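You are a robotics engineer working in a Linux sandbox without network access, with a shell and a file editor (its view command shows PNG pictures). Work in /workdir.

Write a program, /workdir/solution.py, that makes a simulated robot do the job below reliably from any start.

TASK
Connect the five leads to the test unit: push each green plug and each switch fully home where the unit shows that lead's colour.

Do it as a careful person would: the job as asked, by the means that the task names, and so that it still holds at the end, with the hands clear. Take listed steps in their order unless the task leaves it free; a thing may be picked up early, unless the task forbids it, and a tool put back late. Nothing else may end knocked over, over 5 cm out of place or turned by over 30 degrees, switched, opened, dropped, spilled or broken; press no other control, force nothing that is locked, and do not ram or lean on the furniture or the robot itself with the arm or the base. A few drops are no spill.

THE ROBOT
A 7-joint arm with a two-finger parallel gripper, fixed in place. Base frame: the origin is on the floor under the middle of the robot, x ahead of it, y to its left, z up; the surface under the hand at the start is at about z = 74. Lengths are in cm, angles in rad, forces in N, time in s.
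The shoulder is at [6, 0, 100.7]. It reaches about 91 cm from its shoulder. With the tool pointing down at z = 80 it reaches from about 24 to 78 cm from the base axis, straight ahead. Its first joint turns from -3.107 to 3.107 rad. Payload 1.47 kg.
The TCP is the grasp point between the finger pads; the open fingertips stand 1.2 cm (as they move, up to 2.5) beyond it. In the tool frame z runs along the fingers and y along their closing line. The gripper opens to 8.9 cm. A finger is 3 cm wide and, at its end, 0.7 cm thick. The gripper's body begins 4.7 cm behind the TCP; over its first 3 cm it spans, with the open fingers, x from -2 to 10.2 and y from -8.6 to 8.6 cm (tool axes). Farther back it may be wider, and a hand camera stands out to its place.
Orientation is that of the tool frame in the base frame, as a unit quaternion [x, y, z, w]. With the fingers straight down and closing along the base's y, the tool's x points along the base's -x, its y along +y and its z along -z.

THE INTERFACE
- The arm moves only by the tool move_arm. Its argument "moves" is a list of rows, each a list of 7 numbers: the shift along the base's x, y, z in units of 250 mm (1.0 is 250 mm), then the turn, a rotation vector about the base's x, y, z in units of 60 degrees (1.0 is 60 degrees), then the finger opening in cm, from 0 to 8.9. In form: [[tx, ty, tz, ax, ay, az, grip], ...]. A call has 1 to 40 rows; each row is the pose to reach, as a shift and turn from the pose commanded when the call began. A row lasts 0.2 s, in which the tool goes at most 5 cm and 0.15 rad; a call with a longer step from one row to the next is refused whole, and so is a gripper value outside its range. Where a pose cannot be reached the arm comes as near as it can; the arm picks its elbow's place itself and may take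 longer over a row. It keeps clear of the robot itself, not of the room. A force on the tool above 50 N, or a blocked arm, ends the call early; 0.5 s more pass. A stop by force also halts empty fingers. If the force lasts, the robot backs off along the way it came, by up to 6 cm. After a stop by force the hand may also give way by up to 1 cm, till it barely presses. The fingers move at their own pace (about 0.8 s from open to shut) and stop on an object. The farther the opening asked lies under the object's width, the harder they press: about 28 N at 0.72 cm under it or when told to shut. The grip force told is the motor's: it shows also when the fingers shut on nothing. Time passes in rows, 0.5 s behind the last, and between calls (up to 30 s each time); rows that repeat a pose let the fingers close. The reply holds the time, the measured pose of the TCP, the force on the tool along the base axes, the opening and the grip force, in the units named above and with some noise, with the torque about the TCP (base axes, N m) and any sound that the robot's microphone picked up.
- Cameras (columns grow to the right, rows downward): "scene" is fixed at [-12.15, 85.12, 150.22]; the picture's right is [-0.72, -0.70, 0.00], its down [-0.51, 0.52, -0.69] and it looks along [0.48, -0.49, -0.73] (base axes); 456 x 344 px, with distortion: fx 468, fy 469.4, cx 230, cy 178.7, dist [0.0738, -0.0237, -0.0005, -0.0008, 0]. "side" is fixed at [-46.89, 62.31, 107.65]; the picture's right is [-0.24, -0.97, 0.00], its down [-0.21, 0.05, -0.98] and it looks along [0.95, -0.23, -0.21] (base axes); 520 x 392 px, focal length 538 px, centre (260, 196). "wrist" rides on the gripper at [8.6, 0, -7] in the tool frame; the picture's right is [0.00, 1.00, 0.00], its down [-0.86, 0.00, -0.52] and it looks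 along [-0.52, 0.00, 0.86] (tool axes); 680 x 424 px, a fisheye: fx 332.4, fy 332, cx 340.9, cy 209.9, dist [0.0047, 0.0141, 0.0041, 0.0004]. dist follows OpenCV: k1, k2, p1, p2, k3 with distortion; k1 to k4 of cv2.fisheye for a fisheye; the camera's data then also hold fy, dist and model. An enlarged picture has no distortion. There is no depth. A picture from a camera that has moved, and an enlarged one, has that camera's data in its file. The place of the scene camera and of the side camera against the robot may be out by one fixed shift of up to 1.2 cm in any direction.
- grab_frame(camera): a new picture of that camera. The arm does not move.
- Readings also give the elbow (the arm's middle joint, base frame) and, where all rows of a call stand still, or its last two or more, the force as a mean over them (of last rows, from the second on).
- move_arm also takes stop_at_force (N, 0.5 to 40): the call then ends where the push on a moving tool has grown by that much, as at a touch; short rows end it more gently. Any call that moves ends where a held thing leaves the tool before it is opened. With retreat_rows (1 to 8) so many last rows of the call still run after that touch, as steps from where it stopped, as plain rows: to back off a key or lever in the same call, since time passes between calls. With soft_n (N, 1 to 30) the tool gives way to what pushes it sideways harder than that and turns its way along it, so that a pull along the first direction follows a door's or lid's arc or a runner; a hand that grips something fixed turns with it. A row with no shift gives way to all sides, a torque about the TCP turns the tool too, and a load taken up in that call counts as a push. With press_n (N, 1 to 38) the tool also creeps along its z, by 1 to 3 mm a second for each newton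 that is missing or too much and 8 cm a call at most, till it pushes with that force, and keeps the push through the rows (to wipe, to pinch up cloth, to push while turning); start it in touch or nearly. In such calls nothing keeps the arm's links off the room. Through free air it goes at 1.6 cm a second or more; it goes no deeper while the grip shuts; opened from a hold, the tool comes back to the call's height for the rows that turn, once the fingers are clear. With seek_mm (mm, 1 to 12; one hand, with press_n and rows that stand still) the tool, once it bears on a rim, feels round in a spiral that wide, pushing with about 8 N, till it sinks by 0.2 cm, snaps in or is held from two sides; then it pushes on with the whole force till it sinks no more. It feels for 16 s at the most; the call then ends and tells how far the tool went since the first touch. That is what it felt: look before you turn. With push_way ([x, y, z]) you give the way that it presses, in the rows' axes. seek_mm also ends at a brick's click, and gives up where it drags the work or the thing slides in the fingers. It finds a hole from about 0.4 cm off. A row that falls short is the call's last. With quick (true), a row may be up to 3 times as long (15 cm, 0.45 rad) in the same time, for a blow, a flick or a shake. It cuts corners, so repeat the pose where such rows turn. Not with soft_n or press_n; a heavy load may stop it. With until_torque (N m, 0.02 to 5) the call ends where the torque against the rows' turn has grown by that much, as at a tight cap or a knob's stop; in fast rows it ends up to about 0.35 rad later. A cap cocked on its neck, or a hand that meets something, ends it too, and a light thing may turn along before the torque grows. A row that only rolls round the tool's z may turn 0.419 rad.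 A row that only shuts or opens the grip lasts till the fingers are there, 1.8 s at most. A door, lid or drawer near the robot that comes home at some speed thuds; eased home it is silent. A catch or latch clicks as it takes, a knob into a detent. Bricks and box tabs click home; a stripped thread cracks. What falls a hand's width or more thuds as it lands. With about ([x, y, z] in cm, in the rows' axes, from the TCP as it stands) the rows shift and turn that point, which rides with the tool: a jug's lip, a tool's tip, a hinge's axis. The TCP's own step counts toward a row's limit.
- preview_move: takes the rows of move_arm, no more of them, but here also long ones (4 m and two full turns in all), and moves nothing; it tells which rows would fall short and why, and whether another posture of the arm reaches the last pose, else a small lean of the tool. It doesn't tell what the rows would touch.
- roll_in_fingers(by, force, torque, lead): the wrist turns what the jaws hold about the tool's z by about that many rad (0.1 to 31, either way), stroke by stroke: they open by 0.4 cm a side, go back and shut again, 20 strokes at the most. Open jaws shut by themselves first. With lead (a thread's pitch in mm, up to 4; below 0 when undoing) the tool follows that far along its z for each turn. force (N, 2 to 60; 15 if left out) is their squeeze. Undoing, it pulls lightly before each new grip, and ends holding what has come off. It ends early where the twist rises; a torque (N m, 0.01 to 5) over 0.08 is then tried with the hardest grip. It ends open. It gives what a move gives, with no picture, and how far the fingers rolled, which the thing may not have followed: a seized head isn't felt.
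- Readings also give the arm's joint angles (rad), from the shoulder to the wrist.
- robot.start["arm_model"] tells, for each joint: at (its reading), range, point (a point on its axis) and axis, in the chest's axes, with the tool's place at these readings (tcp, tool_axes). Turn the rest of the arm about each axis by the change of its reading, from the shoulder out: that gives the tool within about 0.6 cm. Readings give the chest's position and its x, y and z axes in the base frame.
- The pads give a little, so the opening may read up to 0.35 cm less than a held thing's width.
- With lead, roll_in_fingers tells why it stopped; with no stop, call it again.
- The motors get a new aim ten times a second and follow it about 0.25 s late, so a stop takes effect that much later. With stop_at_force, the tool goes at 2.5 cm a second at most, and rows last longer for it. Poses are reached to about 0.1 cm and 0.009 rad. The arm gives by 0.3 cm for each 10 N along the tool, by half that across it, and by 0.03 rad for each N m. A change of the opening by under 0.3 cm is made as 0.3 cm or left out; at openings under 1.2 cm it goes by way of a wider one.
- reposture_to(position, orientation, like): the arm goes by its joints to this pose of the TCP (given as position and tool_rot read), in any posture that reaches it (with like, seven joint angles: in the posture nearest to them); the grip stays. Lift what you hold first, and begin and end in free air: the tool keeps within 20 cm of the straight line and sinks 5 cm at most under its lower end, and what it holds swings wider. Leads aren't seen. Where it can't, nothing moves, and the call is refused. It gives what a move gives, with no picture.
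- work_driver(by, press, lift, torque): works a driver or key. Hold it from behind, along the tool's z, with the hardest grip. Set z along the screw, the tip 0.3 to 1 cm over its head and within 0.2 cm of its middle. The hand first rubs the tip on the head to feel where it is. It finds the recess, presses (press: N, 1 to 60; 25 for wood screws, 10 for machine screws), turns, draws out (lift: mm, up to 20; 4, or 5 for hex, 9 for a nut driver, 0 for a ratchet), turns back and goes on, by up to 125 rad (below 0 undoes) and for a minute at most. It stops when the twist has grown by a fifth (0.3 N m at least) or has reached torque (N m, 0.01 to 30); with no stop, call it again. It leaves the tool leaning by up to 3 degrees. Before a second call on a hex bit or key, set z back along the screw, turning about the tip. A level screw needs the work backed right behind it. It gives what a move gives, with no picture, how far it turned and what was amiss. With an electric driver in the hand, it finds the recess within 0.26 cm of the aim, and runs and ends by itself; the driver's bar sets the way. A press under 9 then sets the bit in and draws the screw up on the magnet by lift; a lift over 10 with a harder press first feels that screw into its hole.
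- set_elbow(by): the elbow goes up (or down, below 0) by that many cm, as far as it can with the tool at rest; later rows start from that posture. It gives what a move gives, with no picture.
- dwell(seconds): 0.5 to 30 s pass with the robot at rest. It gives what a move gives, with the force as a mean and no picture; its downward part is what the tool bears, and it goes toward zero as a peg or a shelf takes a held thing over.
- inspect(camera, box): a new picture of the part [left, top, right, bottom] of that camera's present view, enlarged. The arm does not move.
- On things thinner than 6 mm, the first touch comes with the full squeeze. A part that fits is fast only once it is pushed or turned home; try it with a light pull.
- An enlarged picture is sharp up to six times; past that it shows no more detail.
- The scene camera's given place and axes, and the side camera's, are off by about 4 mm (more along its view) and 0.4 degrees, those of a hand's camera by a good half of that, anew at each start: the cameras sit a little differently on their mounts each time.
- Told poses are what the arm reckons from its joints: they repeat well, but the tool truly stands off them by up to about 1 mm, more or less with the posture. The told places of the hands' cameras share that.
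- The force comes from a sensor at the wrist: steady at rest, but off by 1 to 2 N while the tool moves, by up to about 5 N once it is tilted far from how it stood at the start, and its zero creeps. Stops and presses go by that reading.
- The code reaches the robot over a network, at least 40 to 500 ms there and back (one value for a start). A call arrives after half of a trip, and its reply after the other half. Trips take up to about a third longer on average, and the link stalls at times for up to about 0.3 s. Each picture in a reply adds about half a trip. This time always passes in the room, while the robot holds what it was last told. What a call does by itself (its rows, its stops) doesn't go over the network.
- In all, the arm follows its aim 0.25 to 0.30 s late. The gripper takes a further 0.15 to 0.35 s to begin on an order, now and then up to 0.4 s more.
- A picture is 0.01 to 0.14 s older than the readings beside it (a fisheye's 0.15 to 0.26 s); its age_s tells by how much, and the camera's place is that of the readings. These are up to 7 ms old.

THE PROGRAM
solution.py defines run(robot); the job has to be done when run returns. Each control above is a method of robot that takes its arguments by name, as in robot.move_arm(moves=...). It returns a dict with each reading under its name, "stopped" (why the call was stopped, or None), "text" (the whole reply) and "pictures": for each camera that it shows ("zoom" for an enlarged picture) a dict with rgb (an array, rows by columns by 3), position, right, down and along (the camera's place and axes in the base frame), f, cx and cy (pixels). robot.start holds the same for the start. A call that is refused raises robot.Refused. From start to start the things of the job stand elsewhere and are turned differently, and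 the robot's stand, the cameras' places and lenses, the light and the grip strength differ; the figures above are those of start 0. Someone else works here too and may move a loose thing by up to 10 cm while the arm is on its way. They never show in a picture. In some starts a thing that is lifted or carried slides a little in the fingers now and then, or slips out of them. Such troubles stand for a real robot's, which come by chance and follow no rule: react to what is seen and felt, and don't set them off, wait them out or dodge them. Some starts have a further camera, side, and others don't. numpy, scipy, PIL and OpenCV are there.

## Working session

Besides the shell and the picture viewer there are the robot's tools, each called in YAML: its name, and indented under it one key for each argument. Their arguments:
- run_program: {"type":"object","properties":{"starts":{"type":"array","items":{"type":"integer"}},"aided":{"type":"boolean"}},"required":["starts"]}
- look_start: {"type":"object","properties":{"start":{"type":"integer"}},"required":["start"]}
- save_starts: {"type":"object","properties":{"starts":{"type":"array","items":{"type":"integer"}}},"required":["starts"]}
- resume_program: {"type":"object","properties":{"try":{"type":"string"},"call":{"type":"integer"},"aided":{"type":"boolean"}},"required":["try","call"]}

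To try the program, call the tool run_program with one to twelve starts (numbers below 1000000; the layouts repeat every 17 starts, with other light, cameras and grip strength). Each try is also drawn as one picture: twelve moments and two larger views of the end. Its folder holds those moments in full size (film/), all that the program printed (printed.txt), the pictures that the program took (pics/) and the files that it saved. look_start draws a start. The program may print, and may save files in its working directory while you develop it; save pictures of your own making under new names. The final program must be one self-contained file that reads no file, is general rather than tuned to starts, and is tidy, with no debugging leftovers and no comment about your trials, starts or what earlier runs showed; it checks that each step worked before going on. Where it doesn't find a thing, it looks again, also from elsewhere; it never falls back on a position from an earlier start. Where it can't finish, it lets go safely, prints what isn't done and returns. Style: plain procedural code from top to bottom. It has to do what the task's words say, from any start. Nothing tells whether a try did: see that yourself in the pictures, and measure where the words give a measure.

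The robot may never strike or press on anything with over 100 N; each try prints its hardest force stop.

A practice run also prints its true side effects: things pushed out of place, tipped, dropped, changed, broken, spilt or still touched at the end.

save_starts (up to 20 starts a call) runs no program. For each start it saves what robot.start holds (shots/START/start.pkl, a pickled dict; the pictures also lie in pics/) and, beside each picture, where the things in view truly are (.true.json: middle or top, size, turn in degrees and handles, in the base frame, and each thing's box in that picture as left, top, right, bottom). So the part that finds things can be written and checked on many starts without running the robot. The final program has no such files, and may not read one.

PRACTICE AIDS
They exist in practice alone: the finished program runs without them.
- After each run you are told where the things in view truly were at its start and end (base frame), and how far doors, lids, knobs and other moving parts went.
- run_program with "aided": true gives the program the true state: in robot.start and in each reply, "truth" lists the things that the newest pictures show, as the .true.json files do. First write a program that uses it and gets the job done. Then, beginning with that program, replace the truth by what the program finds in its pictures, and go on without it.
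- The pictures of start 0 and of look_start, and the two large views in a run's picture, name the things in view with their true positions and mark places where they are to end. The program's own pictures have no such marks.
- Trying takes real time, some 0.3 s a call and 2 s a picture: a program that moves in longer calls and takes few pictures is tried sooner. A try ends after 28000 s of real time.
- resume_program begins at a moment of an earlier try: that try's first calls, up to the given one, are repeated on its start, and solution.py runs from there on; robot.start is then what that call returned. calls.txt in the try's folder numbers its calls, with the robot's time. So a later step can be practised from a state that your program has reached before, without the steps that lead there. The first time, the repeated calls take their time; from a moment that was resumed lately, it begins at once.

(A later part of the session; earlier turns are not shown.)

run_program:
  starts: [51,52,53,54,55,56,57,58,59,60,61,62]

```text
start 51: the program ran to its end; ended at 1392 s after 612 calls; force stops 0; side effects: none; picture: runs/019_start51/film.png
truly, at the start (base frame, cm): white test lead middle [18.6, 58.1, 74.3]; white lead plug middle [26.5, 67.7, 74.7], turned -51.0 degrees; white lead switch middle [30.4, 64.5, 74.5], turned -51.0 degrees; red test lead middle [22.3, 44.9, 74.3]; red lead plug middle [30.1, 54.7, 74.7], turned -51.0 degrees; red lead switch middle [34.1, 51.5, 74.5], turned -51.0 degrees; orange test lead middle [38.2, 38.0, 74.3]; orange lead plug middle [42.2, 49.8, 74.7], turned -31.0 degrees; orange lead switch middle [47.0, 48.1, 74.5], turned -31.0 degrees; blue test lead middle [36.4, 30.9, 74.3]; blue lead plug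 middle [44.3, 40.5, 74.7], turned -48.0 degrees; blue lead switch middle [48.1, 37.5, 74.5], turned -51.0 degrees; yellow test lead middle [45.1, 23.9, 74.3]; yellow lead plug middle [55.2, 31.2, 74.7], turned -66.0 degrees; yellow lead switch middle [58.2, 27.1, 74.5], turned -66.0 degrees
truly, at the end (base frame, cm): white test lead middle [40.0, 42.1, 75.7]; white lead plug middle [39.9, 57.5, 78.0], turned -45.0 degrees; white lead switch middle [56.2, 42.7, 78.0], turned -45.0 degrees; red test lead middle [34.6, 50.7, 76.2]; red lead plug middle [29.2, 68.1, 78.0], turned -45.0 degrees; red lead switch middle [52.6, 46.2, 78.0], turned -45.0 degrees; orange test lead middle [46.0, 37.6, 75.8]; orange lead plug middle [43.4, 54.0, 78.0], turned -45.0 degrees; orange lead switch middle [63.2, 35.6, 78.0], turned -46.0 degrees; blue test lead middle [32.9, 49.3, 75.9]; blue lead plug middle [32.8, 64.6, 78.0], turned -45.0 degrees; blue lead switch middle [49.1, 49.8, 78.0], turned -45.0 degrees; yellow test lead middle [41.5, 43.6, 76.6]; yellow lead plug middle [36.3, 61.0, 78.0], turned -45.0 degrees; yellow lead switch middle [59.7, 39.2, 78.0], turned -45.0 degrees; yellow tray middle [17.0, 77.1, 75.2], turned -45.0 degrees
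All five leads are connected.

start 52: the program ran to its end; ended at 1314 s after 642 calls; force stops 0; side effects: none; picture: runs/019_start52/film.png
truly, at the start (base frame, cm): white test lead middle [36.4, 8.0, 74.3]; white lead plug middle [46.5, 15.3, 74.7], turned -66.0 degrees; white lead switch middle [49.5, 11.2, 74.5], turned -66.0 degrees; red test lead middle [38.4, -4.0, 74.5]; red lead plug middle [47.1, 4.7, 74.7], turned -60.0 degrees; red lead switch middle [51.1, 1.3, 74.5], turned -60.0 degrees; orange test lead middle [37.4, -4.8, 74.3]; orange lead plug middle [49.9, -4.0, 74.7], turned -98.0 degrees; orange lead switch middle [50.1, -9.3, 74.5], turned -95.0 degrees; blue test lead middle [41.1, -16.2, 74.3]; blue lead plug middle [53.2, -13.2, 74.7], turned -88.0 degrees; blue lead switch middle [54.4, -18.1, 74.5], turned -88.0 degrees; yellow test lead middle [42.8, -25.1, 74.3]; yellow lead plug middle [55.0, -22.2, 74.7], turned -89.0 degrees; yellow lead switch middle [56.2, -27.1, 74.5], turned -89.0 degrees
truly, at the end (base frame, cm): white test lead middle [48.0, -8.4, 76.1]; white lead plug middle [58.8, 2.5, 78.0], turned -90.0 degrees; white lead switch middle [59.9, -19.5, 78.1], turned -90.0 degrees; red test lead middle [50.3, 1.4, 75.9]; red lead plug middle [58.8, 17.5, 77.9], turned -89.0 degrees; red lead switch middle [59.9, -14.5, 78.0], turned -90.0 degrees; orange test lead middle [49.0, -16.0, 76.0]; orange lead plug middle [58.8, -2.5, 78.0], turned -90.0 degrees; orange lead switch middle [59.9, -29.5, 78.0], turned -90.0 degrees; blue test lead middle [48.1, 1.8, 75.8]; blue lead plug middle [58.8, 12.5, 78.0], turned -90.0 degrees; blue lead switch middle [59.9, -9.5, 78.0], turned -91.0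 degrees; yellow test lead middle [50.3, -8.6, 76.2]; yellow lead plug middle [58.8, 7.5, 78.0], turned -89.0 degrees; yellow lead switch middle [59.9, -24.5, 78.0], turned -90.0 degrees; yellow tray middle [56.5, 32.5, 75.2], turned -90.0 degrees
All five leads are connected.

start 53: the program ran to its end; ended at 1106 s after 592 calls; force stops 0; side effects: none; picture: runs/019_start53/film.png
truly, at the start (base frame, cm): white test lead middle [11.9, 48.7, 74.3]; white lead plug middle [21.4, 56.7, 74.7], turned -62.0 degrees; white lead switch middle [24.7, 52.8, 74.5], turned -62.0 degrees; red test lead middle [30.5, 46.6, 74.3]; red lead plug middle [33.0, 58.8, 74.7], turned -24.0 degrees; red lead switch middle [38.1, 57.8, 74.5], turned -24.0 degrees; orange test lead middle [33.1, 35.8, 74.3]; orange lead plug middle [37.5, 47.4, 74.7], turned -33.0 degrees; orange lead switch middle [42.3, 45.6, 74.5], turned -33.0 degrees; blue test lead middle [41.1, 27.0, 74.3]; blue lead plug middle [44.9, 38.8, 74.7], turned -30.0 degrees; blue lead switch middle [49.8, 37.3, 74.5], turned -30.0 degrees; yellow test lead middle [48.9, 19.1, 74.3]; yellow lead plug middle [53.7, 30.6, 74.7], turned -35.0 degrees; yellow lead switch middle [58.4, 28.7, 74.5], turned -35.0 degrees; yellow tray middle [17.0, 77.1, 75.2], turned -45.0 degrees
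truly, at the end (base frame, cm): white test lead middle [39.9, 42.1, 76.0]; white lead plug middle [39.8, 57.5, 78.0], turned -45.0 degrees; white lead switch middle [56.1, 42.7, 78.0], turned -45.0 degrees; red test lead middle [34.5, 50.8, 76.0]; red lead plug middle [29.3, 68.1, 78.0], turned -44.0 degrees; red lead switch middle [52.6, 46.3, 78.0], turned -45.0 degrees; orange test lead middle [46.0, 37.4, 76.0]; orange lead plug middle [43.4, 53.9, 78.0], turned -44.0 degrees; orange lead switch middle [63.2, 35.6, 78.0], turned -45.0 degrees; blue test lead middle [32.9, 49.2, 75.7]; blue lead plug middle [32.8, 64.6, 78.0], turned -44.0 degrees; blue lead switch middle [49.1, 49.8, 78.0], turned -45.0 degrees; yellow test lead middle [41.3, 44.1, 76.0]; yellow lead plug middle [36.3, 61.0, 78.0], turned -44.0 degrees; yellow lead switch middle [59.7, 39.2, 78.0], turned -45.0 degrees; yellow tray middle [17.0, 77.1, 75.2], turned -45.0 degrees
All five leads are connected.

start 54: the program ran to its end; ended at 1311 s after 646 calls; force stops 0; side effects: none; picture: runs/019_start54/film.png
truly, at the start (base frame, cm): white test lead middle [38.7, 19.7, 74.3]; white lead plug middle [48.7, 27.1, 74.7], turned -66.0 degrees; white lead switch middle [51.8, 22.9, 74.5], turned -66.0 degrees; red test lead middle [39.3, 11.8, 74.3]; red lead plug middle [50.7, 16.9, 74.7], turned -78.0 degrees; red lead switch middle [52.7, 12.2, 74.5], turned -78.0 degrees; orange test lead middle [42.3, 2.1, 74.3]; orange lead plug middle [54.5, 5.0, 74.7], turned -89.0 degrees; orange lead switch middle [55.7, 0.0, 74.5], turned -89.0 degrees; blue test lead middle [37.2, -6.7, 74.3]; blue lead plug middle [49.3, -3.8, 74.7], turned -88.0 degrees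; blue lead switch middle [50.5, -8.7, 74.5], turned -88.0 degrees; yellow test lead middle [44.3, -26.8, 74.3]; yellow lead plug middle [55.0, -20.4, 74.7], turned -71.0 degrees; yellow lead switch middle [57.6, -24.8, 74.5], turned -71.0 degrees
truly, at the end (base frame, cm): white test lead middle [48.0, 1.6, 75.8]; white lead plug middle [58.8, 12.5, 78.0], turned -90.0 degrees; white lead switch middle [59.9, -9.5, 78.0], turned -90.0 degrees; red test lead middle [50.3, 11.4, 76.1]; red lead plug middle [58.8, 27.5, 78.0], turned -90.0 degrees; red lead switch middle [59.9, -4.5, 78.0], turned -90.0 degrees; orange test lead middle [49.0, -6.1, 75.8]; orange lead plug middle [58.8, 7.5, 78.0], turned -90.0 degrees; orange lead switch middle [59.9, -19.5, 78.0], turned -90.0 degrees; blue test lead middle [48.0, 11.5, 76.0]; blue lead plug middle [58.8, 22.5, 78.0], turned -90.0 degrees; blue lead switch middle [59.9, 0.5, 78.0], turned -90.0 degrees; yellow test lead middle [50.2, 1.5, 76.6]; yellow lead plug middle [58.8, 17.5, 78.0], turned -89.0 degrees; yellow lead switch middle [59.9, -14.5, 78.0], turned -90.0 degrees; yellow tray middle [56.5, 42.5, 75.2], turned -90.0 degrees
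All five leads are connected.

start 55: the program ran to its end; ended at 1060 s after 788 calls; force stops 0; side effects: pair red is still touched; picture: runs/019_start55/film.png
truly, at the start (base frame, cm): white test lead middle [31.1, 36.9, 74.4]; white lead plug middle [30.1, 49.3, 74.7], turned -7.0 degrees; white lead switch middle [35.2, 49.7, 74.5], turned -7.0 degrees; red test lead middle [28.2, 31.9, 74.3]; red lead plug middle [37.9, 39.7, 74.7], turned -63.0 degrees; red lead switch middle [41.1, 35.7, 74.5], turned -63.0 degrees; orange test lead middle [42.9, 26.2, 74.3]; orange lead plug middle [48.7, 37.2, 74.7], turned -40.0 degrees; orange lead switch middle [53.2, 34.8, 74.5], turned -40.0 degrees; blue test lead middle [44.8, 15.8, 74.3]; blue lead plug middle [51.6, 26.2, 74.7], turned -45.0 degrees; blue lead switch middle [55.9, 23.4, 74.5], turned -45.0 degrees; yellow test lead middle [51.1, 8.4, 74.3]; yellow lead plug middle [59.2, 17.9, 74.7], turned -53.0 degrees; yellow lead switch middle [63.1, 14.5, 74.5], turned -53.0 degrees
truly, at the end (base frame, cm): white test lead middle [46.9, 28.1, 75.9]; white lead plug middle [46.9, 43.4, 78.0], turned -45.0 degrees; white lead switch middle [63.2, 28.6, 78.1], turned -45.0 degrees; red test lead middle [21.8, 16.0, 72.0]; red lead plug middle [30.1, 24.2, 74.7], turned -58.0 degrees; red lead switch middle [25.9, 25.0, 74.8], turned 13.0 degrees; orange test lead middle [53.1, 23.3, 75.9]; orange lead plug middle [50.5, 39.8, 78.0], turned -44.0 degrees; orange lead switch middle [70.3, 21.5, 78.0], turned -45.0 degrees; blue test lead middle [39.9, 35.2, 76.0]; blue lead plug middle [39.8, 50.4, 78.0], turned -45.0 degrees; blue lead switch middle [56.2, 35.6, 78.0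], turned -45.0 degrees; yellow test lead middle [49.1, -0.8, 74.2]; yellow lead plug middle [50.2, 11.3, 74.7], turned -30.0 degrees; yellow lead switch middle [60.0, 9.3, 74.5], turned -38.0 degrees
Not pushed home: the red lead's plug, the blue lead's plug, the yellow lead's plug, the red lead's switch, the yellow lead's switch

start 56: the program ran to its end; ended at 1603 s after 841 calls; force stops 0; side effects: none; picture: runs/019_start56/film.png
truly, at the start (base frame, cm): white test lead middle [19.2, 51.1, 74.3]; white lead plug middle [29.0, 58.7, 74.7], turned -64.0 degrees; white lead switch middle [32.2, 54.7, 74.5], turned -64.0 degrees; red test lead middle [31.8, 42.8, 74.3]; red lead plug middle [38.1, 53.5, 74.7], turned -42.0 degrees; red lead switch middle [42.5, 51.0, 74.5], turned -42.0 degrees; orange test lead middle [39.2, 37.6, 74.3]; orange lead plug middle [46.7, 47.6, 74.7], turned -49.0 degrees; orange lead switch middle [50.8, 44.5, 74.5], turned -49.0 degrees; blue test lead middle [47.1, 28.3, 74.3]; blue lead plug middle [52.9, 39.3, 74.7], turned -40.0 degrees; blue lead switch middle [57.5, 36.9, 74.5], turned -40.0 degrees; yellow test lead middle [49.3, 14.3, 74.3]; yellow lead plug middle [53.7, 26.0, 74.7], turned -33.0 degrees; yellow lead switch middle [58.5, 24.2, 74.5], turned -33.0 degrees
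truly, at the end (base frame, cm): white test lead middle [43.4, 38.6, 76.2]; white lead plug middle [43.4, 54.0, 78.0], turned -45.0 degrees; white lead switch middle [59.7, 39.2, 78.0], turned -45.0 degrees; red test lead middle [30.1, 45.8, 74.9]; red lead plug middle [32.8, 64.6, 77.9], turned -44.0 degrees; red lead switch middle [44.5, 31.8, 74.5], turned -123.0 degrees; orange test lead middle [49.4, 33.9, 76.1]; orange lead plug middle [46.9, 50.4, 78.0], turned -45.0 degrees; orange lead switch middle [66.8, 32.1, 78.0], turned -45.0 degrees; blue test lead middle [36.6, 45.5, 75.7]; blue lead plug middle [36.3, 61.0, 78.0], turned -45.0 degrees; blue lead switch middle [52.6, 46.2, 78.0], turned -45.0 degrees; yellow test lead middle [45.2, 40.2, 76.1]; yellow lead plug middle [39.8, 57.5, 78.0], turned -45.0 degrees; yellow lead switch middle [63.2, 35.6, 78.0], turned -45.0 degrees; yellow tray middle [20.5, 73.5, 75.2], turned -45.0 degrees
Not pushed home: the red lead's switch

start 57: the program ran to its end; ended at 1634 s after 864 calls; force stops 0; side effects: none; picture: runs/019_start57/film.png
truly, at the start (base frame, cm): white test lead middle [31.7, 23.2, 74.3]; white lead plug middle [44.1, 24.2, 74.7], turned -97.0 degrees; white lead switch middle [44.5, 19.1, 74.5], turned -97.0 degrees; red test lead middle [37.2, 14.1, 74.3]; red lead plug middle [49.5, 12.4, 74.7], turned -110.0 degrees; red lead switch middle [48.8, 7.3, 74.5], turned -110.0 degrees; orange test lead middle [33.5, 1.9, 74.3]; orange lead plug middle [45.9, 2.5, 74.7], turned -99.0 degrees; orange lead switch middle [46.2, -2.6, 74.5], turned -99.0 degrees; blue test lead middle [34.4, -14.5, 74.3]; blue lead plug middle [45.3, -8.4, 74.7], turned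 -73.0 degrees; blue lead switch middle [47.8, -12.9, 74.5], turned -73.0 degrees; yellow test lead middle [34.7, -24.5, 74.3]; yellow lead plug middle [46.9, -21.6, 74.7], turned -89.0 degrees; yellow lead switch middle [48.0, -26.6, 74.5], turned -89.0 degrees
truly, at the end (base frame, cm): white test lead middle [43.1, -3.4, 75.7]; white lead plug middle [53.8, 7.5, 78.0], turned -89.0 degrees; white lead switch middle [54.9, -14.5, 78.0], turned -90.0 degrees; red test lead middle [45.4, 6.6, 75.9]; red lead plug middle [53.8, 22.5, 78.0], turned -89.0 degrees; red lead switch middle [54.9, -9.5, 78.0], turned -90.0 degrees; orange test lead middle [43.9, -11.3, 76.0]; orange lead plug middle [53.8, 2.5, 78.0], turned -90.0 degrees; orange lead switch middle [54.9, -24.5, 78.0], turned -90.0 degrees; blue test lead middle [43.0, 6.6, 75.8]; blue lead plug middle [53.8, 17.3, 78.0], turned -86.0 degrees; blue lead switch middle [54.9, -4.4, 78.0], turned -93.0 degrees; yellow test lead middle [45.3, -3.6, 76.3]; yellow lead plug middle [53.8, 12.5, 78.0], turned -89.0 degrees; yellow lead switch middle [54.9, -19.5, 78.0], turned -90.0 degrees; yellow tray middle [51.5, 37.5, 75.2], turned -90.0 degrees
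All five leads are connected.

start 58: the program ran to its end; ended at 1265 s after 623 calls; force stops 0; side effects: none; picture: runs/019_start58/film.png
truly, at the start (base frame, cm): white test lead middle [34.9, 19.5, 74.3]; white lead plug middle [47.3, 20.7, 74.7], turned -96.0 degrees; white lead switch middle [47.8, 15.7, 74.5], turned -96.0 degrees; red test lead middle [40.9, 7.6, 74.3]; red lead plug middle [52.7, 11.5, 74.7], turned -84.0 degrees; red lead switch middle [54.3, 6.6, 74.5], turned -84.0 degrees; orange test lead middle [42.0, 0.5, 74.3]; orange lead plug middle [54.3, 2.6, 74.7], turned -92.0 degrees; orange lead switch middle [55.2, -2.4, 74.5], turned -92.0 degrees; blue test lead middle [36.6, -13.9, 74.3]; blue lead plug middle [47.7, -7.7, 74.7], turned -73.0 degrees; blue lead switch middle [49.9, -12.3, 74.5], turned -73.0 degrees; yellow test lead middle [30.7, -16.3, 74.3]; yellow lead plug middle [42.3, -11.8, 74.7], turned -89.0 degrees; yellow lead switch middle [44.3, -17.5, 74.5], turned -81.0 degrees
truly, at the end (base frame, cm): white test lead middle [48.0, -3.4, 76.0]; white lead plug middle [58.8, 7.5, 78.0], turned -90.0 degrees; white lead switch middle [59.9, -14.5, 78.0], turned -90.0 degrees; red test lead middle [50.4, 6.8, 75.8]; red lead plug middle [58.8, 22.5, 78.0], turned -89.0 degrees; red lead switch middle [59.9, -9.5, 78.0], turned -90.0 degrees; orange test lead middle [49.0, -11.0, 75.9]; orange lead plug middle [58.8, 2.5, 78.0], turned -90.0 degrees; orange lead switch middle [59.9, -24.5, 78.0], turned -90.0 degrees; blue test lead middle [48.0, 6.5, 75.7]; blue lead plug middle [58.8, 17.5, 78.0], turned -90.0 degrees; blue lead switch middle [59.9, -4.5, 78.0], turned -90.0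 degrees; yellow test lead middle [50.3, -3.6, 76.1]; yellow lead plug middle [58.8, 12.5, 78.0], turned -89.0 degrees; yellow lead switch middle [59.9, -19.5, 78.0], turned -90.0 degrees; yellow tray middle [56.5, 37.5, 75.2], turned -90.0 degrees
All five leads are connected.

start 59: the program ran to its end; ended at 1347 s after 713 calls; force stops 0; side effects: none; picture: runs/019_start59/film.png
truly, at the start (base frame, cm): white test lead middle [33.8, 26.6, 74.3]; white lead plug middle [46.3, 26.6, 74.7], turned -102.0 degrees; white lead switch middle [46.3, 21.5, 74.5], turned -102.0 degrees; red test lead middle [32.6, 12.8, 74.3]; red lead plug middle [44.4, 16.7, 74.7], turned -84.0 degrees; red lead switch middle [46.0, 11.8, 74.5], turned -84.0 degrees; orange test lead middle [37.0, 5.3, 74.3]; orange lead plug middle [49.2, 8.0, 74.7], turned -90.0 degrees; orange lead switch middle [50.3, 3.0, 74.5], turned -90.0 degrees; blue test lead middle [33.6, -4.6, 74.4]; blue lead plug middle [45.7, -1.6, 74.7], turned -91.0 degrees; blue lead switch middle [47.0, -7.5, 74.8], turned -91.0 degrees; yellow test lead middle [35.9, -9.6, 74.3]; yellow lead plug middle [48.0, -12.3, 74.7], turned -112.0 degrees; yellow lead switch middle [47.0, -17.4, 74.5], turned -115.0 degrees
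truly, at the end (base frame, cm): white test lead middle [43.0, 1.6, 76.0]; white lead plug middle [53.8, 12.5, 78.0], turned -90.0 degrees; white lead switch middle [54.9, -9.5, 78.0], turned -90.0 degrees; red test lead middle [45.4, 11.5, 75.9]; red lead plug middle [53.8, 27.5, 78.0], turned -89.0 degrees; red lead switch middle [54.9, -4.5, 78.0], turned -90.0 degrees; orange test lead middle [44.0, -5.7, 75.9]; orange lead plug middle [53.8, 7.5, 78.0], turned -90.0 degrees; orange lead switch middle [54.9, -19.5, 78.0], turned -90.0 degrees; blue test lead middle [43.1, 11.7, 75.8]; blue lead plug middle [53.8, 22.5, 78.0], turned -89.0 degrees; blue lead switch middle [54.9, 0.5, 78.0], turned -90.0 degrees; yellow test lead middle [45.3, 1.4, 76.2]; yellow lead plug middle [53.8, 17.5, 78.0], turned -89.0 degrees; yellow lead switch middle [54.9, -14.5, 78.0], turned -90.0 degrees; yellow tray middle [51.5, 42.5, 75.2], turned -90.0 degrees
All five leads are connected.

start 60: the program ran to its end; ended at 1492 s after 678 calls; force stops 0; side effects: none; picture: runs/019_start60/film.png
truly, at the start (base frame, cm): white test lead middle [10.1, 60.8, 74.3]; white lead plug middle [21.4, 66.3, 74.7], turned -76.0 degrees; white lead switch middle [23.6, 61.6, 74.5], turned -76.0 degrees; red test lead middle [26.3, 40.0, 74.3]; red lead plug middle [28.9, 52.2, 74.7], turned -24.0 degrees; red lead switch middle [33.9, 51.2, 74.5], turned -24.0 degrees; orange test lead middle [33.6, 30.7, 74.4]; orange lead plug middle [35.3, 43.1, 74.7], turned -20.0 degrees; orange lead switch middle [40.4, 42.4, 74.5], turned -21.0 degrees; blue test lead middle [35.1, 27.5, 74.3]; blue lead plug middle [42.0, 37.9, 74.7], turned -43.0 degrees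; blue lead switch middle [46.2, 35.1, 74.5], turned -43.0 degrees; yellow test lead middle [40.3, 18.8, 74.3]; yellow lead plug middle [46.3, 29.7, 74.7], turned -41.0 degrees; yellow lead switch middle [50.8, 27.2, 74.5], turned -41.0 degrees; yellow tray middle [13.4, 73.5, 75.2], turned -45.0 degrees
truly, at the end (base frame, cm): white test lead middle [36.4, 38.5, 75.8]; white lead plug middle [36.3, 54.0, 78.0], turned -45.0 degrees; white lead switch middle [52.6, 39.2, 78.0], turned -45.0 degrees; red test lead middle [30.7, 47.7, 75.8]; red lead plug middle [25.7, 64.6, 78.0], turned -44.0 degrees; red lead switch middle [49.1, 42.7, 78.0], turned -45.0 degrees; orange test lead middle [42.5, 33.8, 75.9]; orange lead plug middle [39.9, 50.4, 78.0], turned -44.0 degrees; orange lead switch middle [59.7, 32.1, 78.0], turned -45.0 degrees; blue test lead middle [29.5, 45.5, 76.0]; blue lead plug middle [29.2, 61.1, 78.0], turned -45.0 degrees; blue lead switch middle [45.5, 46.3, 78.0], turned -45.0 degrees; yellow test lead middle [38.2, 40.2, 76.0]; yellow lead plug middle [32.8, 57.5, 78.0], turned -45.0 degrees; yellow lead switch middle [56.2, 35.6, 78.0], turned -45.0 degrees; yellow tray middle [13.4, 73.5, 75.2], turned -45.0 degrees
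All five leads are connected.

start 61: the program ran to its end; ended at 1078 s after 573 calls; force stops 0; side effects: none; picture: runs/019_start61/film.png
truly, at the start (base frame, cm): white test lead middle [21.0, 37.9, 74.3]; white lead plug middle [27.9, 48.3, 74.7], turned -46.0 degrees; white lead switch middle [32.2, 45.4, 74.5], turned -45.0 degrees; red test lead middle [31.3, 43.0, 74.3]; red lead plug middle [38.2, 53.7, 74.7], turned -44.0 degrees; red lead switch middle [41.8, 50.9, 74.5], turned -44.0 degrees; orange test lead middle [34.9, 31.3, 74.3]; orange lead plug middle [40.9, 42.3, 74.7], turned -40.0 degrees; orange lead switch middle [45.4, 39.9, 74.5], turned -41.0 degrees; blue test lead middle [36.9, 39.9, 74.4]; blue lead plug middle [46.1, 48.4, 74.7], turned -56.0 degrees; blue lead switch middle [49.5, 44.6, 74.5], turned -60.0 degrees; yellow test lead middle [59.9, 17.3, 74.3]; yellow lead plug middle [63.5, 29.2, 74.7], turned -29.0 degrees; yellow lead switch middle [68.4, 27.7, 74.5], turned -29.0 degrees
truly, at the end (base frame, cm): white test lead middle [43.3, 38.9, 75.9]; white lead plug middle [43.4, 54.0, 78.0], turned -45.0 degrees; white lead switch middle [59.7, 39.2, 78.0], turned -46.0 degrees; red test lead middle [38.1, 47.1, 76.1]; red lead plug middle [32.8, 64.6, 78.0], turned -44.0 degrees; red lead switch middle [56.2, 42.7, 78.0], turned -45.0 degrees; orange test lead middle [49.4, 34.2, 75.7]; orange lead plug middle [46.9, 50.4, 78.0], turned -45.0 degrees; orange lead switch middle [66.8, 32.1, 78.0], turned -45.0 degrees; blue test lead middle [36.4, 45.6, 75.9]; blue lead plug middle [36.3, 61.1, 78.0], turned -45.0 degrees; blue lead switch middle [52.5, 46.2, 78.0], turned -46.0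 degrees; yellow test lead middle [45.0, 40.2, 76.5]; yellow lead plug middle [39.8, 57.5, 78.0], turned -45.0 degrees; yellow lead switch middle [63.2, 35.6, 78.0], turned -45.0 degrees; yellow tray middle [20.5, 73.5, 75.2], turned -45.0 degrees
All five leads are connected.

start 62: the program ran to its end; ended at 1163 s after 628 calls; force stops 0; side effects: none; picture: runs/019_start62/film.png
truly, at the start (base frame, cm): white test lead middle [42.5, 30.0, 74.3]; white lead plug middle [54.5, 26.6, 74.7], turned -117.0 degrees; white lead switch middle [53.1, 21.7, 74.5], turned -117.0 degrees; red test lead middle [41.8, 9.1, 74.3]; red lead plug middle [54.2, 10.6, 74.7], turned -95.0 degrees; red lead switch middle [54.8, 5.5, 74.5], turned -95.0 degrees; orange test lead middle [38.1, -5.9, 74.3]; orange lead plug middle [47.9, 0.8, 74.7], turned -67.0 degrees; orange lead switch middle [51.5, -2.4, 74.5], turned -73.0 degrees; blue test lead middle [40.1, -10.7, 74.3]; blue lead plug middle [52.8, -9.7, 74.7], turned -90.0 degrees; blue lead switch middle [52.7, -14.8, 74.5], turned -95.0 degrees; yellow test lead middle [42.0, -22.4, 74.3]; yellow lead plug middle [54.0, -19.1, 74.7], turned -87.0 degrees; yellow lead switch middle [55.4, -24.0, 74.5], turned -87.0 degrees
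truly, at the end (base frame, cm): white test lead middle [48.0, -3.5, 75.9]; white lead plug middle [58.8, 7.5, 78.0], turned -89.0 degrees; white lead switch middle [59.9, -14.5, 78.0], turned -90.0 degrees; red test lead middle [50.5, 7.1, 75.9]; red lead plug middle [58.8, 22.5, 78.0], turned -89.0 degrees; red lead switch middle [59.9, -9.5, 78.0], turned -90.0 degrees; orange test lead middle [48.9, -11.1, 75.9]; orange lead plug middle [58.8, 2.5, 78.0], turned -89.0 degrees; orange lead switch middle [59.9, -24.5, 78.0], turned -90.0 degrees; blue test lead middle [48.2, 6.8, 75.6]; blue lead plug middle [58.8, 17.5, 78.0], turned -90.0 degrees; blue lead switch middle [59.9, -4.5, 78.0], turned -90.0 degrees; yellow test lead middle [50.4, -3.6, 76.1]; yellow lead plug middle [58.8, 12.5, 78.0], turned -89.0 degrees; yellow lead switch middle [59.9, -19.5, 78.0], turned -90.0 degrees; yellow tray middle [56.5, 37.5, 75.2], turned -90.0 degrees
All five leads are connected.
```

```bash
cd /workdir && cat > lg.sh <<'E'
#!/bin/bash
# lg.sh RUN from to
awk -v a=${2:-1} -v b=${3:-99} '/^#/{n=substr($1,2)+0} n>=a && n<=b' runs/$1/log.txt | grep -v "^    seat\|^    push\|^    down\|^    touch\|^    held\|^    loose" | sed 's/  */ /g' | cut -c1-${W:-170}
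E
chmod +x lg.sh; ./lg.sh 019_start55 8 40; python3 t_r.py runs/019_start55
```

```text
#8 call 243 t 476 in: Wp 0.79 Op 0.79 Os 0.84 | lost: []
 straighten [ 1. 0.07 -0.49 2.44 -0.31 0.39 0.79] [ 0.77 0.06 -0.27 2.44 -0.35 0.39 0.82] 0.04
 Ws score 0.98 share 1.0 [-12.65 -11.93 -3.43] [-48.41 -2.48 -0.24]
 CONNECT Ws call 247 behind 3.45 clutter 0.0
 grip 493.2 [-12.78 -11.8 -1.12] F [0.3, 0.1, -0.5] w 1.6 
#9 call 283 t 531 in: Wp 0.80 Op 0.77 Ws 0.89 Os 0.83 | lost: []
 order bry 0.0
 Bp score 1.0 share 0.98 [-26.99 -6.95 -3.34] [ 9.51 0.26 -0.59]
 CONNECT Bp call 286 behind 3.6 clutter 0.0
 grip 548.9 [-27.2 -6.92 -1.17] F [0.2, 0.0, -0.5] w 1.41 
 LIFT (-27 -9 69°) (-23 2 69°) (-19 12 69°) (-17 17 69°) (-15 22 69°)
#10 call 334 t 641 in: Bp 0.71 Wp 0.76 Op 0.75 Ws 0.87 Os 0.84 | lost: []
 Bs score 1.0 share 0.99 [-27.37 -9.31 -3.53] [-87.11 0.57 0.05]
 CONNECT Bs call 337 behind 3.45 clutter 0.0
 grip 657.7 [-27.35 -9.1 -1.13] F [0.1, -0.2, -0.1] w 1.6 
#11 call 371 t 700 in: Bp 0.70 Wp 0.78 Op 0.76 Bs 0.83 Ws 0.87 Os 0.85 | lost: []
 order ry 0.0
 Rp score 1.0 share 0.99 [-28.31 6.86 -3.31] [-13.73 0.16 0.04]
 DRAW Rp call 374 behind 6.6 clutter 0.33 to [-30.25 27.53] -92.8
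 straighten [ 0.71 0.2 -0.46 2.08 0.39 0.65 -0.8 ] [ 0.07 0.18 0.2 2.09 0.18 0.62 -0.65] 0.04
#12 call 389 t 727 in: Bp 0.82 Wp 0.77 Op 0.75 Bs 0.83 Ws 0.88 Os 0.84 | lost: []
 order yr 0.0
 Yp score 0.98 share 0.99 [-23.93 -17.86 -3.33] [5.41 0.2 0.54]
 CONNECT Yp call 392 behind 3.6 clutter 0.0
 grip 742.3 [-24.07 -17.85 -1.1 ] F [0.4, 0.0, -0.3] w 1.41 
 LIFT (-20 -18 103°) (-21 -7 86°) (-18 4 69°) (-15 9 60°) (-12 14 52°)
 !! 424 heard: thud
#13 call 433 t 797 in: Bs 0.63 Ws 0.61 Os 0.47 | lost: ['Rp', 'Bp', 'Yp', 'Wp', 'Op', 'Rs', 'Ys']
#14 call 457 t 812 in: Bs 0.77 Ws 0.77 Os 0.72 | lost: ['Rp', 'Bp', 'Yp', 'Wp', 'Op', 'Rs', 'Ys']
#15 call 470 t 824 in: Bs 0.68 Ws 0.69 Os 0.51 | lost: ['Rp', 'Bp', 'Yp', 'Wp', 'Op', 'Rs', 'Ys']
#16 call 494 t 839 in: Bs 0.72 Ws 0.73 Os 0.64 | lost: ['Rp', 'Bp', 'Yp', 'Wp', 'Op', 'Rs', 'Ys']
#17 call 513 t 857 in: Bs 0.78 Ws 0.76 Os 0.70 | lost: ['Rp', 'Bp', 'Yp', 'Wp', 'Op', 'Rs', 'Ys']
#18 call 537 t 872 in: Bs 0.79 Ws 0.78 Os 0.67 | lost: ['Rp', 'Bp', 'Yp', 'Wp', 'Op', 'Rs', 'Ys']
#19 call 556 t 889 in: Bs 0.77 Ws 0.79 Os 0.75 | lost: ['Rp', 'Bp', 'Yp', 'Wp', 'Op', 'Rs', 'Ys']
#20 call 580 t 904 in: Bs 0.78 Ws 0.83 Os 0.79 | lost: ['Rp', 'Bp', 'Yp', 'Wp', 'Op', 'Rs', 'Ys']
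#21 call 599 t 922 in: Bs 0.79 Ws 0.87 Os 0.83 | lost: ['Rp', 'Bp', 'Yp', 'Wp', 'Op', 'Rs', 'Ys']
#22 call 623 t 938 in: Bs 0.82 Ws 0.90 Os 0.86 | lost: ['Rp', 'Bp', 'Yp', 'Wp', 'Op', 'Rs', 'Ys']
#23 call 642 t 955 in: Bs 0.80 Ws 0.88 Os 0.85 | lost: ['Rp', 'Bp', 'Yp', 'Wp', 'Op', 'Rs', 'Ys']
#24 call 666 t 970 in: Op 0.32 Bs 0.88 Ws 0.87 Os 0.82 | lost: ['Rp', 'Bp', 'Yp', 'Wp', 'Rs', 'Ys']
 PROUD Op 0.32 0.82
#25 call 678 t 980 in: Op 0.77 Bs 0.88 Ws 0.86 Os 0.83 | lost: ['Rp', 'Bp', 'Yp', 'Wp', 'Rs', 'Ys']
#26 call 702 t 995 in: Op 0.79 Bs 0.88 Ws 0.90 Os 0.83 | lost: ['Rp', 'Bp', 'Yp', 'Wp', 'Rs', 'Ys']
#27 call 721 t 1013 in: Bs 0.92 Ws 0.89 Os 0.84 | lost: ['Rp', 'Bp', 'Yp', 'Wp', 'Op', 'Rs', 'Ys']
#28 call 745 t 1028 in: Wp 0.20 Bs 0.93 Ws 0.91 Os 0.84 | lost: ['Rp', 'Bp', 'Yp', 'Op', 'Rs', 'Ys']
 PROUD Wp 0.2 0.26
#29 call 764 t 1045 in: Wp 0.72 Op 0.80 Bs 0.81 Ws 0.94 Os 0.88 | lost: ['Rp', 'Bp', 'Yp', 'Rs', 'Ys']
#30 call 788 t 1060 in: Wp 0.64 Op 0.94 Bs 0.93 Ws 0.89 Os 0.83 | lost: ['Rp', 'Bp', 'Yp', 'Rs', 'Ys']
```

View /workdir/tmp/a.png

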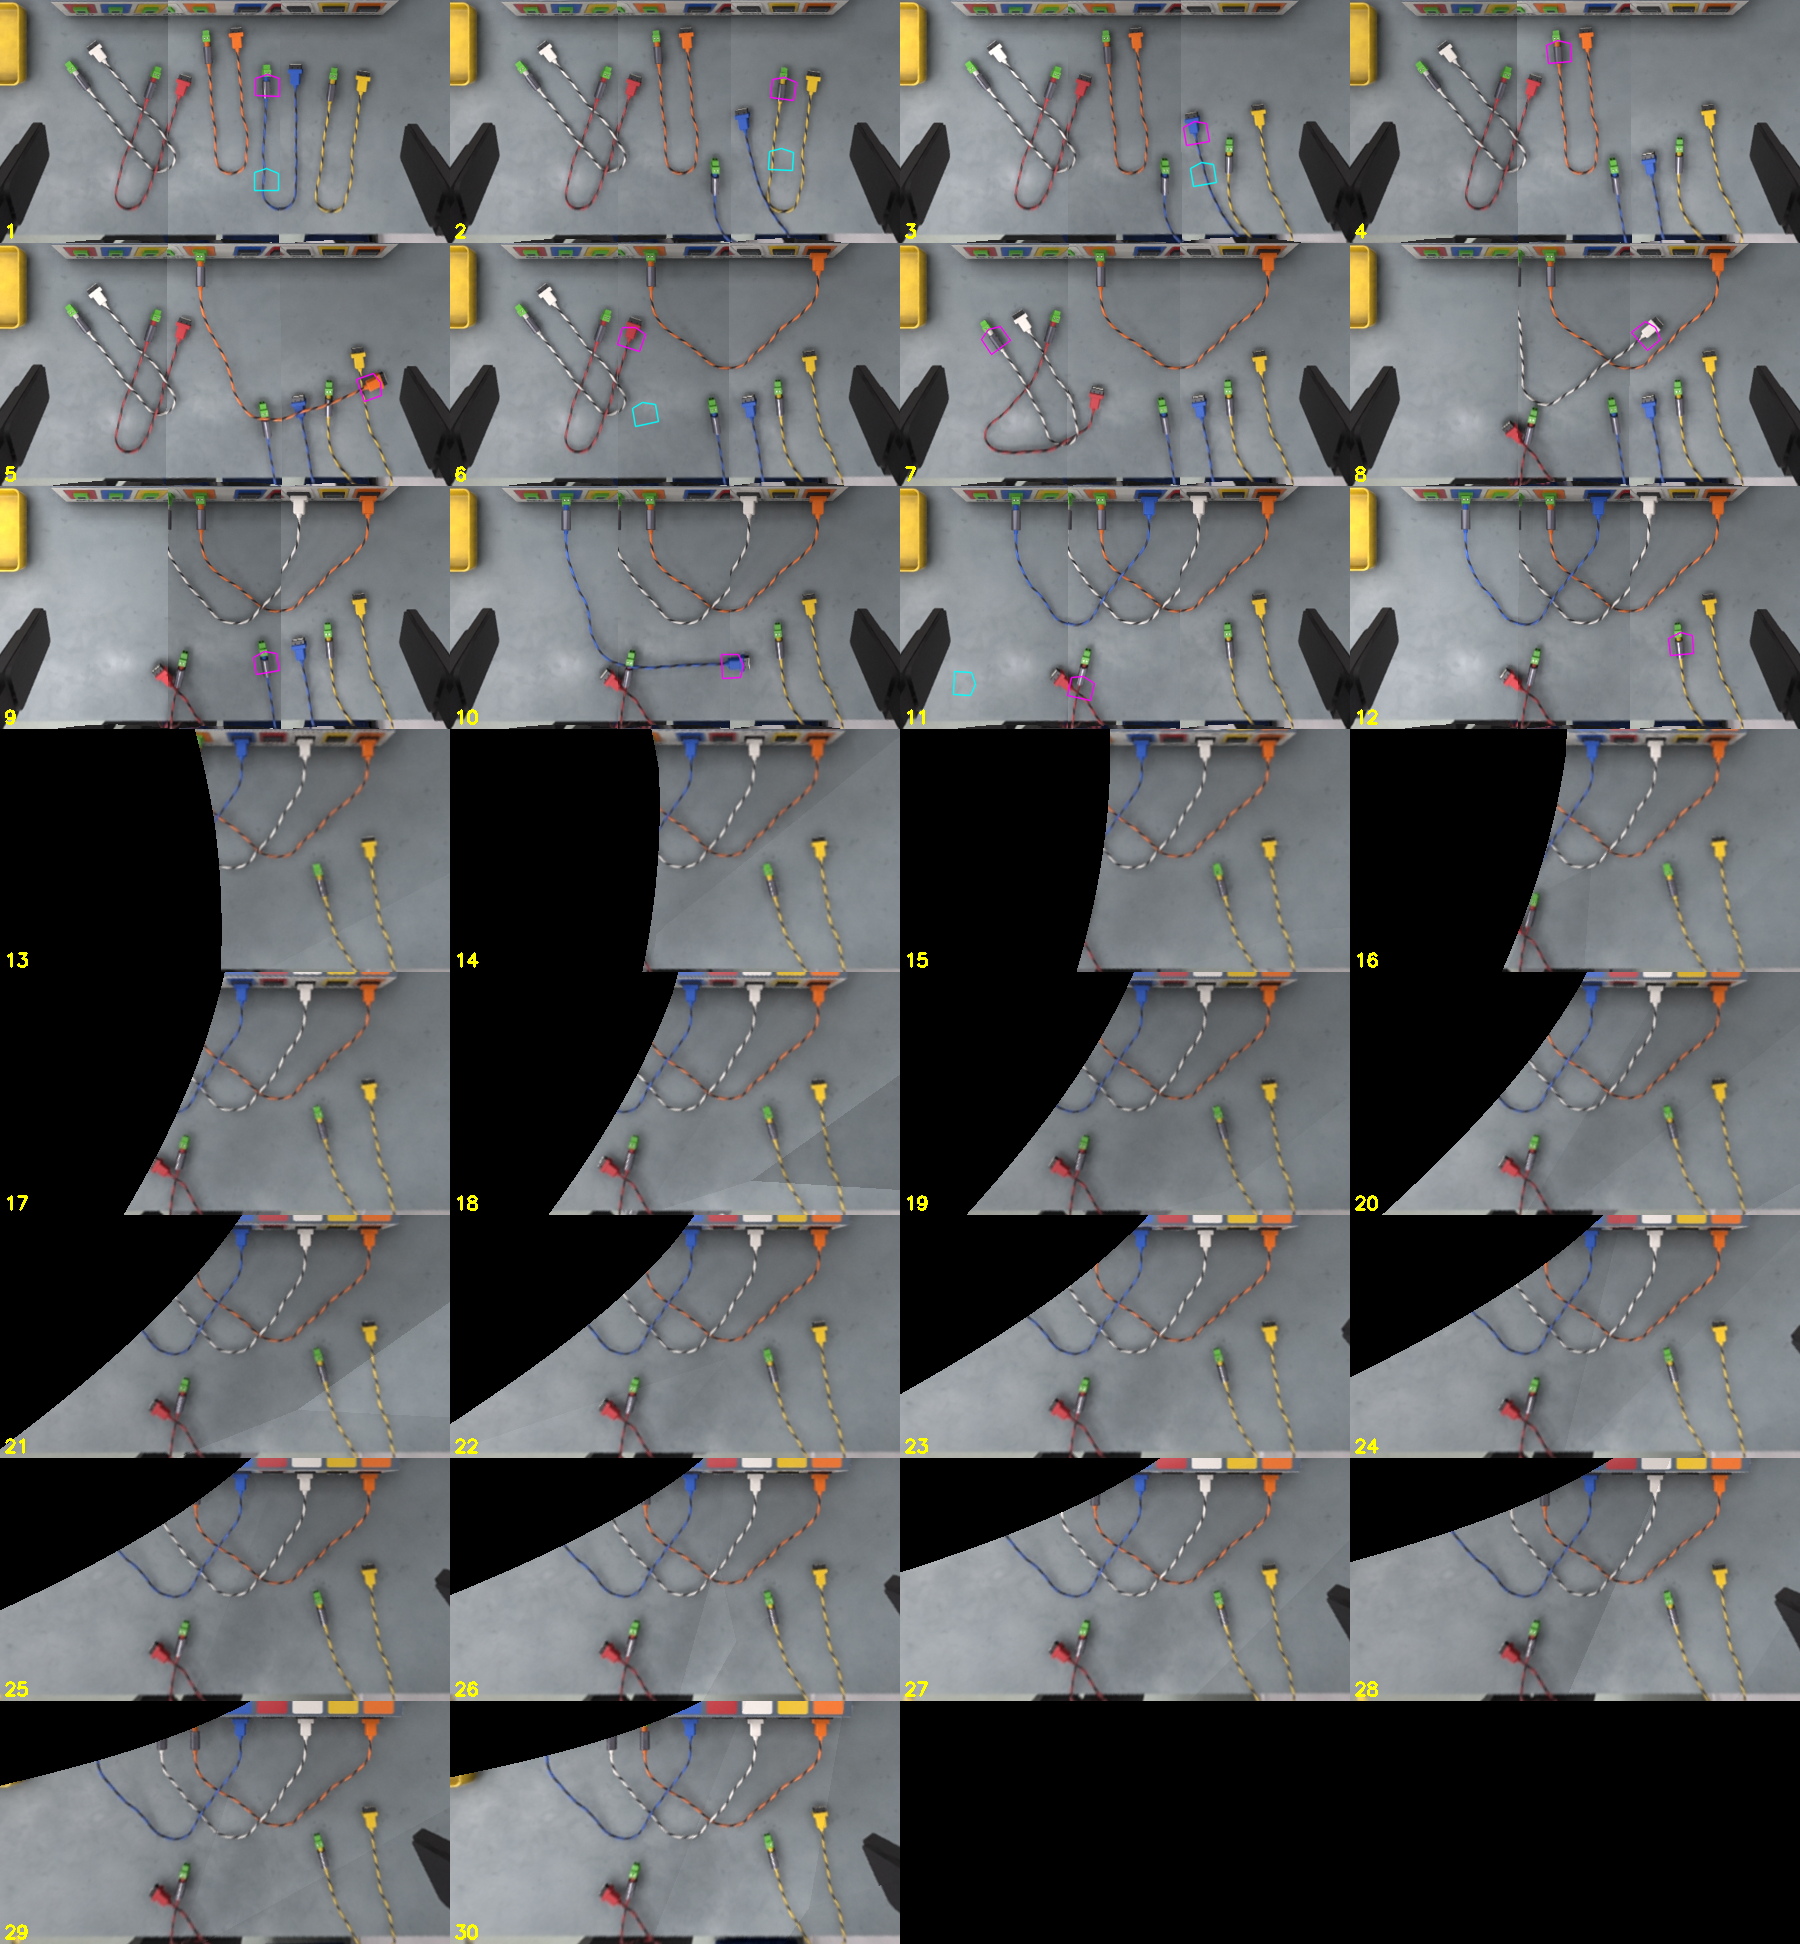

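```bash
cd /workdir && sed -n 396,436p runs/019_start55/calls.txt | cut -c1-200; awk '/^#12/,/^#13/' runs/019_start55/log.txt | cut -c1-200; ls runs/019_start55 runs/019_start55/film
```

```text
396 740.3 s move_arm
397 742.3 s move_arm
398 744.6 s move_arm
399 748.0 s move_arm
400 752.2 s move_arm
401 758.1 s move_arm
402 764.4 s move_arm
403 766.6 s move_arm
404 768.8 s move_arm
405 772.4 s move_arm
406 772.5 s grab_frame
407 772.6 s grab_frame
408 776.6 s move_arm
409 778.7 s move_arm
410 779.6 s move_arm
411 780.5 s move_arm
412 781.2 s move_arm
413 782.0 s move_arm
414 782.8 s move_arm
415 783.6 s move_arm
416 783.7 s inspect
417 784.2 s grab_frame
418 785.0 s move_arm
419 785.8 s move_arm
420 786.6 s move_arm
421 787.4 s move_arm
422 788.2 s move_arm
423 789.0 s move_arm
424 791.0 s move_arm
425 792.3 s move_arm
426 793.1 s move_arm
427 793.2 s grab_frame
428 794.1 s move_arm
429 794.9 s move_arm
430 795.0 s grab_frame
431 795.8 s move_arm
432 796.6 s move_arm
433 796.7 s grab_frame
434 798.7 s move_arm
435 799.5 s move_arm
436 799.6 s grab_frame
#12 call 389 t 727 in: Bp 0.82 Wp 0.77 Op 0.75 Bs 0.83 Ws 0.88 Os 0.84 | lost: []
    seat rp 0.02 0 | bp 0.53 2 | yp 0.03 0 | wp 0.37 2 | op 0.42 2 | bs 0.64 2 | rs 0.11 0 | ws 0.68 2 | ys 0.18 0 | os 0.57 2
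    loose Rs(-31 12 -53° 0.53) Rp(-28 8 -38° 0.52) Ys(-19 -23 7° 0.73) Yp(-24 -18 7° 0.54)
    order yr 0.0
   Yp score 0.98 share 0.99 [-23.93 -17.86  -3.33] [5.41 0.2  0.54]
    CONNECT Yp call 392 behind 3.6 clutter 0.0
    down 740.3 [-24.07 -17.85  -1.11] F [0.4, -0.3, -0.5] w 2.6 
    grip 742.3 [-24.07 -17.85  -1.1 ] F [0.4, 0.0, -0.3] w 1.41 
    LIFT (-20 -18 103°) (-21 -7 86°) (-18 4 69°) (-15 9 60°) (-12 14 52°)
    held 1.0 [ 0.04  0.04 -0.07] [ 0.19  0.27 -0.06]
    !! 424 heard: thud
#13 call 433 t 797 in: Bs 0.63 Ws 0.61 Os 0.47 | lost: ['Rp', 'Bp', 'Yp', 'Wp', 'Op', 'Rs', 'Ys']
runs/019_start55:
calls.txt
film
film.png
log.txt
out.pkl
pics
printed.txt
solution.py

runs/019_start55/film:
00_0s.png
01_46s.png
02_89s.png
03_129s.png
04_190s.png
05_272s.png
06_388s.png
07_537s.png
08_718s.png
09_815s.png
10_953s.png
11_1060s.png
```

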